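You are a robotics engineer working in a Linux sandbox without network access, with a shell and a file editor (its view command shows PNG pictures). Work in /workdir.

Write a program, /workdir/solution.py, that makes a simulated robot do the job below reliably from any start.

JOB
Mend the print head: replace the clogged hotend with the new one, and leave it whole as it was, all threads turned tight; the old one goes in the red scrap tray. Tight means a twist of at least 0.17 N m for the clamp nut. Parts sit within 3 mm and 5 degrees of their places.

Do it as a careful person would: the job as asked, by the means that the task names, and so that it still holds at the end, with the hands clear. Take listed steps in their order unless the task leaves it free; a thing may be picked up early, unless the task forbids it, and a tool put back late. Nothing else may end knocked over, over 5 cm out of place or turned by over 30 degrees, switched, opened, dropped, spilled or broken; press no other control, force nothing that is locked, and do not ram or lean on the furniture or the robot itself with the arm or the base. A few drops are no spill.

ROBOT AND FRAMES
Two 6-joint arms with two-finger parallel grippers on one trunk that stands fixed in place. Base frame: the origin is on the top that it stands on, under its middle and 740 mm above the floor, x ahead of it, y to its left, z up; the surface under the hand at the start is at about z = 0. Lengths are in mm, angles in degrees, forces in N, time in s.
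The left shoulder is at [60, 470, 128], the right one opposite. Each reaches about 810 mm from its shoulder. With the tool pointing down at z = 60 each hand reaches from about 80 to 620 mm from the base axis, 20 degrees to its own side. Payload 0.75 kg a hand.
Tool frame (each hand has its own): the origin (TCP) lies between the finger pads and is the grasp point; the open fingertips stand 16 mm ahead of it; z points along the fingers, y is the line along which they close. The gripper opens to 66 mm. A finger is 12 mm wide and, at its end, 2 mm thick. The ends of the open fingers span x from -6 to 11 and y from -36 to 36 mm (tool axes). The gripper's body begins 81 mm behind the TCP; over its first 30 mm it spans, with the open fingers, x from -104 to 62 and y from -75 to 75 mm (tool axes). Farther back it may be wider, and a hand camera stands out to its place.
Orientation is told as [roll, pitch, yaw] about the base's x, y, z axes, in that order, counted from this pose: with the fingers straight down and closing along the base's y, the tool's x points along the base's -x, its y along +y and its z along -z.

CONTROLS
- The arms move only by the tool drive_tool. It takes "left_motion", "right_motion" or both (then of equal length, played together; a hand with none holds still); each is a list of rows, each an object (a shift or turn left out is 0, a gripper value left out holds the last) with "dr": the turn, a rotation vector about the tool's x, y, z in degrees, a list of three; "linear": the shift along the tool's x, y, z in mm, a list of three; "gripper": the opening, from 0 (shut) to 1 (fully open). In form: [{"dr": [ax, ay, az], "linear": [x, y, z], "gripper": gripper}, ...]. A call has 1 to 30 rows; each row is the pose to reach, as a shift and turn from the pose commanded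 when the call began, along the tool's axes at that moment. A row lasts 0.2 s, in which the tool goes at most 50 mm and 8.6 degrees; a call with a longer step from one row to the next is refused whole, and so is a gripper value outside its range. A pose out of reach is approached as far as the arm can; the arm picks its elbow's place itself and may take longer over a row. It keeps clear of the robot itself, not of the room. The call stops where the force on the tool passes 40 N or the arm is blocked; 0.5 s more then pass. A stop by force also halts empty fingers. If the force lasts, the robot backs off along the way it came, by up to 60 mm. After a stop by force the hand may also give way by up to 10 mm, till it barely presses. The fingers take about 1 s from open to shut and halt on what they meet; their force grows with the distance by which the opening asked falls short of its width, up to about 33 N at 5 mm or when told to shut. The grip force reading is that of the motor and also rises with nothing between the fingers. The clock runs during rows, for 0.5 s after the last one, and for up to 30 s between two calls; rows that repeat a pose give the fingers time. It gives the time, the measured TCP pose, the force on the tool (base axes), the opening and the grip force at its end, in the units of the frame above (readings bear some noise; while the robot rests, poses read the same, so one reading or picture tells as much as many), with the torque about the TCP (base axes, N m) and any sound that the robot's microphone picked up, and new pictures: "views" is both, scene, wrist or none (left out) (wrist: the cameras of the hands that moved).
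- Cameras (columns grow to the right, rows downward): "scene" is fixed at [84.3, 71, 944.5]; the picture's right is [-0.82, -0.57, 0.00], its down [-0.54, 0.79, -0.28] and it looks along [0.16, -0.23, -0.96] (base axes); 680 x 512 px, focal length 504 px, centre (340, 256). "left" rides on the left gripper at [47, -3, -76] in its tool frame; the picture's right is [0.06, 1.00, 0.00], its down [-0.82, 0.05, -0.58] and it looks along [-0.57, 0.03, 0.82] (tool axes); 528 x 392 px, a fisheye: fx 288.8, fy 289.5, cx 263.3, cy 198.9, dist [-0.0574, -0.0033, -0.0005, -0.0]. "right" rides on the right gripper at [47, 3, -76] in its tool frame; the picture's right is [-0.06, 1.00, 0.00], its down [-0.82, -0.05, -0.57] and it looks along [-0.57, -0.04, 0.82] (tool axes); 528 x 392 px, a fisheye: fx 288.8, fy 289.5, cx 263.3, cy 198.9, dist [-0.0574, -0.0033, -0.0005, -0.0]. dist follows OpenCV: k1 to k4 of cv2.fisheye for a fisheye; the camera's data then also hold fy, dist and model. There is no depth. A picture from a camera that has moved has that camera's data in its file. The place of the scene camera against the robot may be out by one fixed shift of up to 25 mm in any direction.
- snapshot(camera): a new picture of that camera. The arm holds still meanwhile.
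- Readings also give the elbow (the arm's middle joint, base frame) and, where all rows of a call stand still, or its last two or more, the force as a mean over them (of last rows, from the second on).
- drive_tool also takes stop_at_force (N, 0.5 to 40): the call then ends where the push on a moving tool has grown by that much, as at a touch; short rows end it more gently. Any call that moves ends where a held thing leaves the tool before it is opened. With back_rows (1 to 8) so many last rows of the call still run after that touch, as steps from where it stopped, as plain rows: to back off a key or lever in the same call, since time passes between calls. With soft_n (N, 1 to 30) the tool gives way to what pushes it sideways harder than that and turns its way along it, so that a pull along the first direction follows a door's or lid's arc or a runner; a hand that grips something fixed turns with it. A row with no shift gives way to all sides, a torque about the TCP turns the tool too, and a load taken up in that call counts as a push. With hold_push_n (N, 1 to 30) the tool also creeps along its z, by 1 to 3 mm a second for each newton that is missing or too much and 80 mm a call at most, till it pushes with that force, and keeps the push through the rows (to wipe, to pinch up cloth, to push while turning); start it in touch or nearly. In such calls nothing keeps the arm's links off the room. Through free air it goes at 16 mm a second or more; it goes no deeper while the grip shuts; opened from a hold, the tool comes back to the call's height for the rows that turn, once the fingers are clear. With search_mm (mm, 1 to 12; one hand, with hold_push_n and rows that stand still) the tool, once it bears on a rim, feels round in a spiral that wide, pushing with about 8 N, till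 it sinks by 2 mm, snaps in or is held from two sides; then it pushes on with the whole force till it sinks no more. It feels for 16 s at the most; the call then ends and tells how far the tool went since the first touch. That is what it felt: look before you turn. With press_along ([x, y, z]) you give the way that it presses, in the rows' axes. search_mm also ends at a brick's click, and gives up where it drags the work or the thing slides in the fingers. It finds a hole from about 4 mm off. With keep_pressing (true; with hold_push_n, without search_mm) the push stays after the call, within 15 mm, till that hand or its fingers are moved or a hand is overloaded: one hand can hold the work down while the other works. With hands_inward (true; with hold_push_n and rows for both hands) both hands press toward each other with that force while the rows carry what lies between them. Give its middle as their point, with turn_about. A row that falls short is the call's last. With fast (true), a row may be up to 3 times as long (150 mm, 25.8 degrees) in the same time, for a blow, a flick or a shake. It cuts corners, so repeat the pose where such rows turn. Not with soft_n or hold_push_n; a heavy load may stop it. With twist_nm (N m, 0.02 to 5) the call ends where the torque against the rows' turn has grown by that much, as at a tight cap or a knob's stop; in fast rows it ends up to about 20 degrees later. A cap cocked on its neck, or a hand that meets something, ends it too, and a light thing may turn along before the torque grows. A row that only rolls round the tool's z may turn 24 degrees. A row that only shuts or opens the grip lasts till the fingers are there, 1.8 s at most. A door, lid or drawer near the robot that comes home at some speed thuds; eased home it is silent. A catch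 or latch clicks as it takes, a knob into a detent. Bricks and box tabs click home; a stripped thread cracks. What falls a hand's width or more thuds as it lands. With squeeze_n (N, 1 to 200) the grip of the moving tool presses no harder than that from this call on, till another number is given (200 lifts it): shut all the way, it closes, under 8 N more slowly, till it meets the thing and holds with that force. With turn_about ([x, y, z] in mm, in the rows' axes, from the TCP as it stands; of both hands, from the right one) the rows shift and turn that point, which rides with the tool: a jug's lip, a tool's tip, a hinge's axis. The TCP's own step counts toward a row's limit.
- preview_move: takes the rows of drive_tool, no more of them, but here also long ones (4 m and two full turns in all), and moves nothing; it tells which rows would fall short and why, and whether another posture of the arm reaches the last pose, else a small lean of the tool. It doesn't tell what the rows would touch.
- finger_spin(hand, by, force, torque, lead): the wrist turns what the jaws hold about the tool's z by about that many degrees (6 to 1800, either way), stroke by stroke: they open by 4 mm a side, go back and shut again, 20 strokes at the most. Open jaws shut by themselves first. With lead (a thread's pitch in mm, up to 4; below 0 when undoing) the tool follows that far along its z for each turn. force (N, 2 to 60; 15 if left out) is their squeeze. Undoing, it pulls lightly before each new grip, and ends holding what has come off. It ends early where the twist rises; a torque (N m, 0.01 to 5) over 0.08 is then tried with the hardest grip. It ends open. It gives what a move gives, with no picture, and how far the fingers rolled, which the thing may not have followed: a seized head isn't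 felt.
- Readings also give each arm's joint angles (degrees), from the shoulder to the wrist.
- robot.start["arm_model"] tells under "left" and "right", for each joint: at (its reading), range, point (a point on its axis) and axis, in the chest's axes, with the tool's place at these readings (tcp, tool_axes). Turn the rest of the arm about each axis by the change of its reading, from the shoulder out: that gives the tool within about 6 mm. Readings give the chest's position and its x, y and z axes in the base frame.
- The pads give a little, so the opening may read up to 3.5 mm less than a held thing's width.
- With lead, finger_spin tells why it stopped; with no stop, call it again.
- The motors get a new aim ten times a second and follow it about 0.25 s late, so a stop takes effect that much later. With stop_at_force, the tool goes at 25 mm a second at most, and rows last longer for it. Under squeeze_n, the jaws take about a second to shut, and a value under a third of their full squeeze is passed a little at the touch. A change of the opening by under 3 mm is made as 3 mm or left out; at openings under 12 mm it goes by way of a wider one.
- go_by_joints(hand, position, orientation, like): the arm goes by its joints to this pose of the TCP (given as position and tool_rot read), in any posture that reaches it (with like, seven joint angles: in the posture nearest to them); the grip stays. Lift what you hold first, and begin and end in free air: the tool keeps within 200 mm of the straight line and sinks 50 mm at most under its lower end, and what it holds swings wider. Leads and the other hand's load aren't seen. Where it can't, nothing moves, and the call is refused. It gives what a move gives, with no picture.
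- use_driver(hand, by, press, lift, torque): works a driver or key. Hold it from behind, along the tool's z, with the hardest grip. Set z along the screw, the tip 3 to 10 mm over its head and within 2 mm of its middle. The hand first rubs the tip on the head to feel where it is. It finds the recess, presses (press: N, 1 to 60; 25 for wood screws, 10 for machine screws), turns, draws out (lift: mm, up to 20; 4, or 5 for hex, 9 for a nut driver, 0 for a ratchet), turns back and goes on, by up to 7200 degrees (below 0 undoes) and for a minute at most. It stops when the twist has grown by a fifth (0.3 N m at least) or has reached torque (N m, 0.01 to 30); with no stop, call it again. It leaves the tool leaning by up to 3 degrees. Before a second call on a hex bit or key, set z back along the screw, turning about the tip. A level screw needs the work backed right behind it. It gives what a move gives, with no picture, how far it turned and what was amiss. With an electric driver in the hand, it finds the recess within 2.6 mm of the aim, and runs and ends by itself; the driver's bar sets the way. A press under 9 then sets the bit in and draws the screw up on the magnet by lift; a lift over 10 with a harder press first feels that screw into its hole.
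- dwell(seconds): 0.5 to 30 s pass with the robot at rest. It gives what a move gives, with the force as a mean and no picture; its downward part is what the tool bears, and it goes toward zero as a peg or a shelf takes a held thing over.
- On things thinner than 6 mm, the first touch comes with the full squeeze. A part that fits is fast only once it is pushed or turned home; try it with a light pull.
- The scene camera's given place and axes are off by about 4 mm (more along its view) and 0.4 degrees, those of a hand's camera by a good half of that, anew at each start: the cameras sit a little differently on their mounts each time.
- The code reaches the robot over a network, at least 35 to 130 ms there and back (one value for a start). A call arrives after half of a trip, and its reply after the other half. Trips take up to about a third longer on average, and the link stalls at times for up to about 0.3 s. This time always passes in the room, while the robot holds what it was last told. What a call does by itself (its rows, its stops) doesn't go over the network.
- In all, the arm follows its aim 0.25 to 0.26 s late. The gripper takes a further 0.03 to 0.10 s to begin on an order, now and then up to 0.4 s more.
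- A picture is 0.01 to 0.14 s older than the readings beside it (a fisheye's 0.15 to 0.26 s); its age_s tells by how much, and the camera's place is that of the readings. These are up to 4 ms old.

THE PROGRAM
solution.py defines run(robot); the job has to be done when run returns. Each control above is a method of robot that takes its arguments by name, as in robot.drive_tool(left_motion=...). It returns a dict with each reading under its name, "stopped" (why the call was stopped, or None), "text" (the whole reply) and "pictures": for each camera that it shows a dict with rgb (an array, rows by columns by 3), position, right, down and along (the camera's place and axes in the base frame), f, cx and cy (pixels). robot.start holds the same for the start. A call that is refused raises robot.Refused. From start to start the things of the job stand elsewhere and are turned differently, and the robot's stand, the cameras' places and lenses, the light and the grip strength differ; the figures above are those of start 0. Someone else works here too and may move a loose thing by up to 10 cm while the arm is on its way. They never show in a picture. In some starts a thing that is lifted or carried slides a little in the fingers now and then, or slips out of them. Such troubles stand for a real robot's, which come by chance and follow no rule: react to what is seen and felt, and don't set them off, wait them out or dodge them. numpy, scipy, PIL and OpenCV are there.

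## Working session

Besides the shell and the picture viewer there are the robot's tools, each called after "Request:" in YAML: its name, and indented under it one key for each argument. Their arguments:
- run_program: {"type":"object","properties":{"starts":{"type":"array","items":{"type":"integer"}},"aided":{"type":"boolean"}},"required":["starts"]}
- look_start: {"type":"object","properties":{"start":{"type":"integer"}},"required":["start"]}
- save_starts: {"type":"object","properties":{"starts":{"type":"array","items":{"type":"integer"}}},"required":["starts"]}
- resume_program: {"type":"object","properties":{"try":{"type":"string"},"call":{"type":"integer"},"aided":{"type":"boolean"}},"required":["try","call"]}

Start 0 reads:
time: 0.0
left_position: [285.5, 42.3, 267.1]
left_tool_rot: [0.8, 0.4, -0.3]
left_contact_force: [-0.1, 0.7, -0.2]
left_wrist_torque: [-0.02, -0.01, 0.01]
left_gripper_width: 66.0
left_finger_force: 0.1
left_joint angles: [62.2, 32.1, 0.0, 35.0, 0.0, 113.8, 61.9]
left_elbow: [158.1, 284.2, 350.1]
right_position: [284.4, -210.1, 318.4]
right_tool_rot: [-0.6, 0.5, 0.2]
right_contact_force: [-0.2, 0.3, 0.7]
right_wrist_torque: [-0.01, 0.01, 0.07]
right_gripper_width: 66.0
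right_finger_force: 0.0
right_joint angles: [49.2, 0.1, 0.0, 72.4, 0.0, 108.4, 49.0]
right_elbow: [99.1, -423.9, 428.1]
chest position: [-0.0, -0.0, 127.9]
chest axes: [[1.0, 0.0, 0.0], [0.0, 1.0, 0.0], [0.0, 0.0, 1.0]]
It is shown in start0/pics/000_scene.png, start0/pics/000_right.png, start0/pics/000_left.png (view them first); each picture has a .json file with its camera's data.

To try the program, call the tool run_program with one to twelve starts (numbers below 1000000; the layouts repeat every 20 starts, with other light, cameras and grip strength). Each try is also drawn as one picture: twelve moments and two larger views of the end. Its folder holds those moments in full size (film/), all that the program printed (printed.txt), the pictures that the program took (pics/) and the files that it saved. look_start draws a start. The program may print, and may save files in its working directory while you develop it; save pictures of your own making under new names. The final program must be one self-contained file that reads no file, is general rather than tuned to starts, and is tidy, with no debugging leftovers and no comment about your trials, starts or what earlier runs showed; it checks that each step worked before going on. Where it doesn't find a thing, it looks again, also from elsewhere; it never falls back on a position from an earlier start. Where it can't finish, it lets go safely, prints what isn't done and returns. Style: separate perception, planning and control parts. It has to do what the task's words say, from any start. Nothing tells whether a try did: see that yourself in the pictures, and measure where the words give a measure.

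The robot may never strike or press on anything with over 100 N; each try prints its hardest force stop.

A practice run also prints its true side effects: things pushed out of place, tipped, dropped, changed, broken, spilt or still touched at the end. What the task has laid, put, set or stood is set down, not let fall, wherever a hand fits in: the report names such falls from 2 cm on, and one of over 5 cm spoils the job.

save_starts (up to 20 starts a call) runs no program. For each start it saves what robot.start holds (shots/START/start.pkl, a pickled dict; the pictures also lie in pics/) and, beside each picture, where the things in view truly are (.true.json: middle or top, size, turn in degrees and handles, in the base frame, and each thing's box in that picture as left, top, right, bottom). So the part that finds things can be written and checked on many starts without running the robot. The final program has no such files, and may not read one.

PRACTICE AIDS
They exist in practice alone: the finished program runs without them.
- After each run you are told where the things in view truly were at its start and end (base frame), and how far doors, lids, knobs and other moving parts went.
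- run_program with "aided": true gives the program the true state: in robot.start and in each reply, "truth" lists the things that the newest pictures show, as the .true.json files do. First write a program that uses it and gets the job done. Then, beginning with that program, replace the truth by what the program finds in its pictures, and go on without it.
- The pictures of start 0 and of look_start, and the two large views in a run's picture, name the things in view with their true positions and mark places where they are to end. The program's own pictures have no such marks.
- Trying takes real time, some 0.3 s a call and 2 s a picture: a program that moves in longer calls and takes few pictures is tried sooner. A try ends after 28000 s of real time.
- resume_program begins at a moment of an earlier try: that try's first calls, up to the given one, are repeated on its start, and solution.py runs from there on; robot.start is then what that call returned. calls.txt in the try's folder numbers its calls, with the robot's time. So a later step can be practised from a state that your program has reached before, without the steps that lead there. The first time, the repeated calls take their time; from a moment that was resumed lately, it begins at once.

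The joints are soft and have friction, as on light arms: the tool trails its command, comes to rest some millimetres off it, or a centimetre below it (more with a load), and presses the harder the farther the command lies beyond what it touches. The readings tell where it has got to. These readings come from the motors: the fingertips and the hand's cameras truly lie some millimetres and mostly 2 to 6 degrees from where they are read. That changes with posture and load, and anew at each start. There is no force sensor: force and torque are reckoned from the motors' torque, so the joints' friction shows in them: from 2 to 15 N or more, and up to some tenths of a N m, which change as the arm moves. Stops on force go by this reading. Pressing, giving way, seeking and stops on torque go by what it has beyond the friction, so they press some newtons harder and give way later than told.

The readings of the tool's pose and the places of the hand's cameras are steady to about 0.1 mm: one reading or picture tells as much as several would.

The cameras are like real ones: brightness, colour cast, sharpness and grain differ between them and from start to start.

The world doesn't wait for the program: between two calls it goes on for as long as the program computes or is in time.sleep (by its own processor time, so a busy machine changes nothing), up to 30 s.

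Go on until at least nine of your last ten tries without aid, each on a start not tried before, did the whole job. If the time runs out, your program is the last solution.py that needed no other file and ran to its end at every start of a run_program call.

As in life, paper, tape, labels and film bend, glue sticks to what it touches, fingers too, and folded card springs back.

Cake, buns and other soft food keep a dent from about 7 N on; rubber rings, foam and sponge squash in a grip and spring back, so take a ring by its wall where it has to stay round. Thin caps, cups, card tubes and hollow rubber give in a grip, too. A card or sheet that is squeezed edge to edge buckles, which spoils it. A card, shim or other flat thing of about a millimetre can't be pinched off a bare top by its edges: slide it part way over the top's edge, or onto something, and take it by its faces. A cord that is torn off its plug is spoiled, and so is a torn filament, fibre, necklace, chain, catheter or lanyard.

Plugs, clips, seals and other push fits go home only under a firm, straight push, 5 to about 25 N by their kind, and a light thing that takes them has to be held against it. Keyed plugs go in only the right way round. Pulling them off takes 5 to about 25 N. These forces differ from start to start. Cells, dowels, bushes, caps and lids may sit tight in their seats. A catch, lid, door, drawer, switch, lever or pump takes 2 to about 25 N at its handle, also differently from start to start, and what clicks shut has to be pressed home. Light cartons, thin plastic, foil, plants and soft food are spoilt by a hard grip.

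```bash
cd /workdir && ls -laR . | head -50 && cat start0/pics/*.json; nproc; free -g; python3 -c "import cv2, scipy, numpy; print(cv2.__version__, scipy.__version__, numpy.__version__)"
```

```text
.:
total 16
drwxr-xr-x  4 agent agent 4096 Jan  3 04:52 .
drwxr-xr-x 22 root  root  4096 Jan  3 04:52 ..
drwxr-xr-x  2 agent agent 4096 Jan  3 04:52 pics
drwxr-xr-x  3 agent agent 4096 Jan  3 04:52 start0

./pics:
total 8
drwxr-xr-x 2 agent agent 4096 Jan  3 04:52 .
drwxr-xr-x 4 agent agent 4096 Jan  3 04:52 ..

./start0:
total 12
drwxr-xr-x 3 agent agent 4096 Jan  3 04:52 .
drwxr-xr-x 4 agent agent 4096 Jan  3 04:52 ..
drwxr-xr-x 2 agent agent 4096 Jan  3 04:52 pics

./start0/pics:
total 1108
drwxr-xr-x 2 agent agent   4096 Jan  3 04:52 .
drwxr-xr-x 3 agent agent   4096 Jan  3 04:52 ..
-rw-r--r-- 1 agent agent    270 Jan  1  1970 000_left.json
-rw-r--r-- 1 agent agent 303160 Jan  1  1970 000_left.png
-rw-r--r-- 1 agent agent    274 Jan  1  1970 000_right.json
-rw-r--r-- 1 agent agent 296409 Jan  1  1970 000_right.png
-rw-r--r-- 1 agent agent    194 Jan  1  1970 000_scene.json
-rw-r--r-- 1 agent agent 506672 Jan  1  1970 000_scene.png
{"position": [239.2, 40.8, 344.2], "right": [-0.0529, 0.9985, 0.0152], "down": [0.8208, 0.0349, 0.5702], "along": [0.5688, 0.0427, -0.8214], "f": 288.8, "cx": 263.3, "cy": 198.9, "fy": 289.5, "dist": [-0.0574, -0.0033, -0.0005, -0.0], "model": "fisheye", "age_s": 0.217}{"position": [237.8, -205.6, 395.1], "right": [0.0581, 0.9982, -0.0114], "down": [0.8222, -0.0414, 0.5678], "along": [0.5662, -0.0424, -0.8231], "f": 288.8, "cx": 263.3, "cy": 198.9, "fy": 289.5, "dist": [-0.0574, -0.0033, -0.0005, -0.0], "model": "fisheye", "age_s": 0.228}{"position": [84.3, 71.0, 944.5], "right": [-0.8245, -0.5658, 0.0], "down": [-0.5437, 0.7922, -0.2773], "along":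 [0.1569, -0.2286, -0.9608], "f": 503.5, "cx": 340.0, "cy": 256.0, "age_s": 0.077}2
               total        used        free      shared  buff/cache   available
Mem:               3           0           3           0           0           3
Swap:              0           0           0
4.12.0 1.16.1 2.3.5
```

View /workdir/start0/pics/000_scene.png

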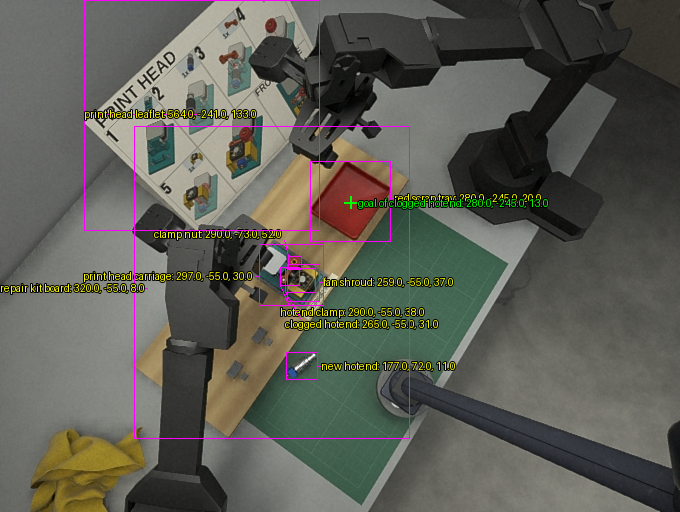

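View /workdir/start0/pics/000_right.png

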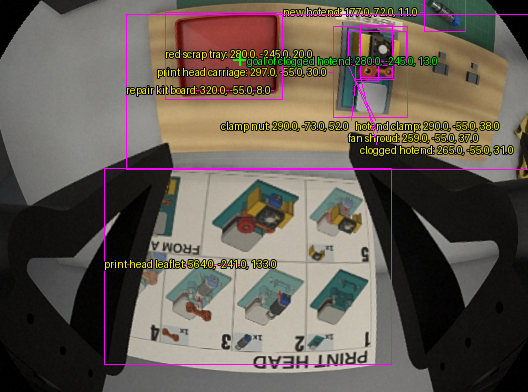

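View /workdir/start0/pics/000_left.png

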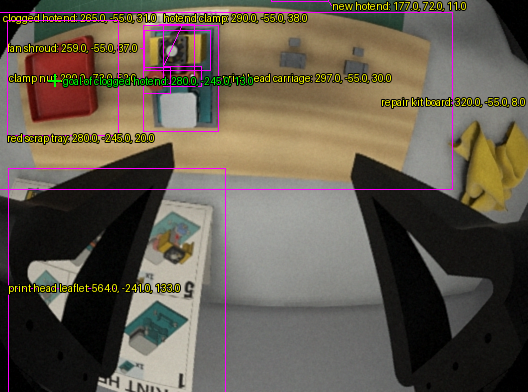

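Request:
save_starts:
  starts: [0,1,2,3,4,5,6,7,8,9,10,11,12,13,14,15,16,17,18,19]

```text
shots/0: start.pkl, pics/000_scene.true.json, pics/000_right.true.json, pics/000_left.true.json
shots/1: start.pkl, pics/000_scene.true.json, pics/000_right.true.json, pics/000_left.true.json
shots/2: start.pkl, pics/000_scene.true.json, pics/000_right.true.json, pics/000_left.true.json
shots/3: start.pkl, pics/000_scene.true.json, pics/000_right.true.json, pics/000_left.true.json
shots/4: start.pkl, pics/000_scene.true.json, pics/000_right.true.json, pics/000_left.true.json
shots/5: start.pkl, pics/000_scene.true.json, pics/000_right.true.json, pics/000_left.true.json
shots/6: start.pkl, pics/000_scene.true.json, pics/000_right.true.json, pics/000_left.true.json
shots/7: start.pkl, pics/000_scene.true.json, pics/000_right.true.json, pics/000_left.true.json
shots/8: start.pkl, pics/000_scene.true.json, pics/000_right.true.json, pics/000_left.true.json
shots/9: start.pkl, pics/000_scene.true.json, pics/000_right.true.json, pics/000_left.true.json
shots/10: start.pkl, pics/000_scene.true.json, pics/000_right.true.json, pics/000_left.true.json
shots/11: start.pkl, pics/000_scene.true.json, pics/000_right.true.json, pics/000_left.true.json
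shots/12: start.pkl, pics/000_scene.true.json, pics/000_right.true.json, pics/000_left.true.json
shots/13: start.pkl, pics/000_scene.true.json, pics/000_right.true.json, pics/000_left.true.json
shots/14: start.pkl, pics/000_scene.true.json, pics/000_right.true.json, pics/000_left.true.json
shots/15: start.pkl, pics/000_scene.true.json, pics/000_right.true.json, pics/000_left.true.json
shots/16: start.pkl, pics/000_scene.true.json, pics/000_right.true.json, pics/000_left.true.json
shots/17: start.pkl, pics/000_scene.true.json, pics/000_right.true.json, pics/000_left.true.json
shots/18: start.pkl, pics/000_scene.true.json, pics/000_right.true.json, pics/000_left.true.json
shots/19: start.pkl, pics/000_scene.true.json, pics/000_right.true.json, pics/000_left.true.json
```

```bash
cd /workdir && ls shots/0 shots/0/pics; cat shots/0/pics/000_scene.true.json; echo; python3 -c "
import pickle
s=pickle.load(open('shots/0/start.pkl','rb'))
for k,v in s.items():
    if k=='pictures':
        for c,p in v.items(): print(c,{a:(b if a!='rgb' else b.shape) for a,b in p.items()})
    else: print(k,':',v)
"
```

```text
shots/0:
pics
start.pkl

shots/0/pics:
000_left.json
000_left.png
000_left.true.json
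000_right.json
000_right.png
000_right.true.json
000_scene.json
000_scene.png
000_scene.true.json
{"time_s": 0.0, "things": [{"name": "new hotend", "centre": [177.0, 72.0, 11.0], "size": [22.0, 64.0, 22.0], "yaw": -19.0, "tilt": 112, "foot_top_z": [-3.0, 25.0], "box": [286, 352, 317, 379]}, {"name": "hotend clamp", "centre": [290.0, -55.0, 38.0], "size": [50.0, 14.0, 14.0], "yaw": -90.0, "tilt": 0, "foot_top_z": [31.0, 45.0], "box": [280, 267, 299, 285]}, {"name": "clamp nut", "centre": [290.0, -73.0, 52.0], "size": [24.0, 23.0, 14.0], "yaw": -90.0, "tilt": 0, "foot_top_z": [45.0, 59.0], "box": [288, 256, 301, 269]}, {"name": "fan shroud", "centre": [259.0, -55.0, 37.0], "size": [56.0, 32.0, 43.0], "yaw": -90.0, "tilt": 0, "foot_top_z": [15.0, 58.0], "box": [287, 264, 319, 301]}, {"name": "clogged hotend", "centre": [265.0, -55.0, 31.0], "size": [22.0, 64.0, 22.0], "yaw": -90.0, "tilt": 0, "foot_top_z": [20.0, 42.0], "box": [285, 268, 315, 292]}, {"name": "red scrap tray", "top": [280.0, -245.0, 13.0], "size": [124.0, 104.0], "yaw": -90.0}, {"name": "print head carriage", "centre": [297.0, -55.0, 30.0], "size": [68.0, 119.0, 43.0], "yaw": -90.0, "tilt": 0, "foot_top_z": [9.0, 52.0], "box": [259, 244, 323, 305]}, {"name": "repair kit board", "centre": [320.0, -55.0, 8.0], "size": [600.0, 220.0, 16.0], "yaw": -90.0, "tilt": 0, "foot_top_z": [0.0, 17.0], "box": [134, 126, 409, 438]}, {"name": "red scrap tray", "centre": [280.0, -245.0, 20.0], "size": [130.0, 110.0, 22.0], "yaw": -90.0, "tilt": 0, "foot_top_z": [9.0, 31.0], "box": [310, 161, 390, 241]}, {"name": "print head leaflet", "centre": [564.0, -241.0, 133.0], "size": [420.0, 193.0, 265.0], "yaw": -95.0, "tilt": 0, "foot_top_z": [0.0, 265.0], "box": [84, 0, 319, 230]}]}
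stopped : None
text : time: 0.0
left_position: [285.5, 42.3, 267.1]
left_tool_rot: [0.8, 0.4, -0.3]
left_contact_force: [-0.1, 0.7, -0.2]
left_wrist_torque: [-0.02, -0.01, 0.01]
left_gripper_width: 66.0
left_finger_force: 0.1
left_joint angles: [62.2, 32.1, 0.0, 35.0, 0.0, 113.8, 61.9]
left_elbow: [158.1, 284.2, 350.1]
right_position: [284.4, -210.1, 318.4]
right_tool_rot: [-0.6, 0.5, 0.2]
right_contact_force: [-0.2, 0.3, 0.7]
right_wrist_torque: [-0.01, 0.01, 0.07]
right_gripper_width: 66.0
right_finger_force: 0.0
right_joint angles: [49.2, 0.1, 0.0, 72.4, 0.0, 108.4, 49.0]
right_elbow: [99.1, -423.9, 428.1]
chest position: [-0.0, -0.0, 127.9]
chest axes: [[1.0, 0.0, 0.0], [0.0, 1.0, 0.0], [0.0, 0.0, 1.0]]
time : 0.0
left_position : [285.5, 42.3, 267.1]
left_tool_rot : [0.8, 0.4, -0.3]
left_contact_force : [-0.1, 0.7, -0.2]
left_wrist_torque : [-0.02, -0.01, 0.01]
left_gripper_width : 66.0
left_finger_force : 0.1
left_joint angles : [62.2, 32.1, 0.0, 35.0, 0.0, 113.8, 61.9]
left_elbow : [158.1, 284.2, 350.1]
right_position : [284.4, -210.1, 318.4]
right_tool_rot : [-0.6, 0.5, 0.2]
right_contact_force : [-0.2, 0.3, 0.7]
right_wrist_torque : [-0.01, 0.01, 0.07]
right_gripper_width : 66.0
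right_finger_force : 0.0
right_joint angles : [49.2, 0.1, 0.0, 72.4, 0.0, 108.4, 49.0]
right_elbow : [99.1, -423.9, 428.1]
chest position : [-0.0, -0.0, 127.9]
chest axes : [[1.0, 0.0, 0.0], [0.0, 1.0, 0.0], [0.0, 0.0, 1.0]]
scene {'position': array([ 84.3,  71. , 944.5]), 'right': array([-0.8245, -0.5658,  0.    ]), 'down': array([-0.5437,  0.7922, -0.2773]), 'along': array([ 0.1569, -0.2286, -0.9608]), 'f': 503.5, 'cx': 340.0, 'cy': 256.0, 'age_s': 0.077, 'rgb': (512, 680, 3)}
right {'position': array([ 237.8, -205.6,  395.1]), 'right': array([ 0.0581,  0.9982, -0.0114]), 'down': array([ 0.8222, -0.0414,  0.5678]), 'along': array([ 0.5662, -0.0424, -0.8231]), 'f': 288.8, 'cx': 263.3, 'cy': 198.9, 'fy': 289.5, 'dist': array([-0.0574, -0.0033, -0.0005, -0.    ]), 'model': 'fisheye', 'age_s': 0.228, 'rgb': (392, 528, 3)}
left {'position': array([239.2,  40.8, 344.2]), 'right': array([-0.0529,  0.9985,  0.0152]), 'down': array([0.8208, 0.0349, 0.5702]), 'along': array([ 0.5688,  0.0427, -0.8214]), 'f': 288.8, 'cx': 263.3, 'cy': 198.9, 'fy': 289.5, 'dist': array([-0.0574, -0.0033, -0.0005, -0.    ]), 'model': 'fisheye', 'age_s': 0.217, 'rgb': (392, 528, 3)}
arm_model : {'left': {'at': [62.2, 32.13, 0.01, 35.04, -0.01, 113.76, 61.85], 'range': [[-175.0, 175.0], [-104.0, 70.0], [0.0, 0.0], [2.0, 178.0], [-175.0, 175.0], [-105.0, 126.0], [-175.0, 175.0]], 'point': [[60.0, 470.0, -48.0], [60.0, 470.0, 0.0], [60.0, 470.0, 0.0], [157.9, 284.2, 222.4], [243.9, 121.2, 300.0], [286.8, 39.7, 338.8], [286.1, 41.2, 234.1]], 'axis': [[0.0, 0.0, -1.0], [0.8846, 0.4663, 0.0], [0.0, 0.0, 0.0], [0.8846, 0.4663, 0.0], [-0.4298, 0.8153, -0.3881], [0.8846, 0.4664, 0.0002], [0.0074, -0.0144, 0.9999]], 'slides': [False, False, False, False, False, False, False], 'tcp': [285.4, 42.5, 139.1], 'tool_axes':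 [[-1.0, 0.0052, 0.0067], [0.0053, 0.9999, 0.0144], [-0.0066, 0.0144, -0.9999]]}, 'right': {'at': [49.2, 0.11, 0.0, 72.39, 0.03, 108.37, 48.99], 'range': [[-175.0, 175.0], [-104.0, 70.0], [0.0, 0.0], [2.0, 178.0], [-175.0, 175.0], [-105.0, 126.0], [-175.0, 175.0]], 'point': [[60.0, -470.0, -48.0], [60.0, -470.0, 0.0], [60.0, -470.0, 0.0], [99.3, -424.5, 299.9], [223.9, -280.1, 360.0], [286.2, -207.9, 390.1], [285.2, -209.0, 285.4]], 'axis': [[0.0, 0.0, 1.0], [-0.757, 0.6534, 0.0], [0.0, 0.0, 0.0], [-0.757, 0.6534, 0.0], [0.6231, 0.722, 0.3006], [-0.7571, 0.6533, 0.0005], [-0.0103, -0.0112, -0.9999]], 'slides': [False, False, False, False, False, False, False], 'tcp': [284.2, -210.1, 190.4], 'tool_axes': [[-1.0, -0.003, 0.0096], [-0.0031, 0.9999, -0.0112], [-0.0095, -0.0112, -0.9999]]}}
```

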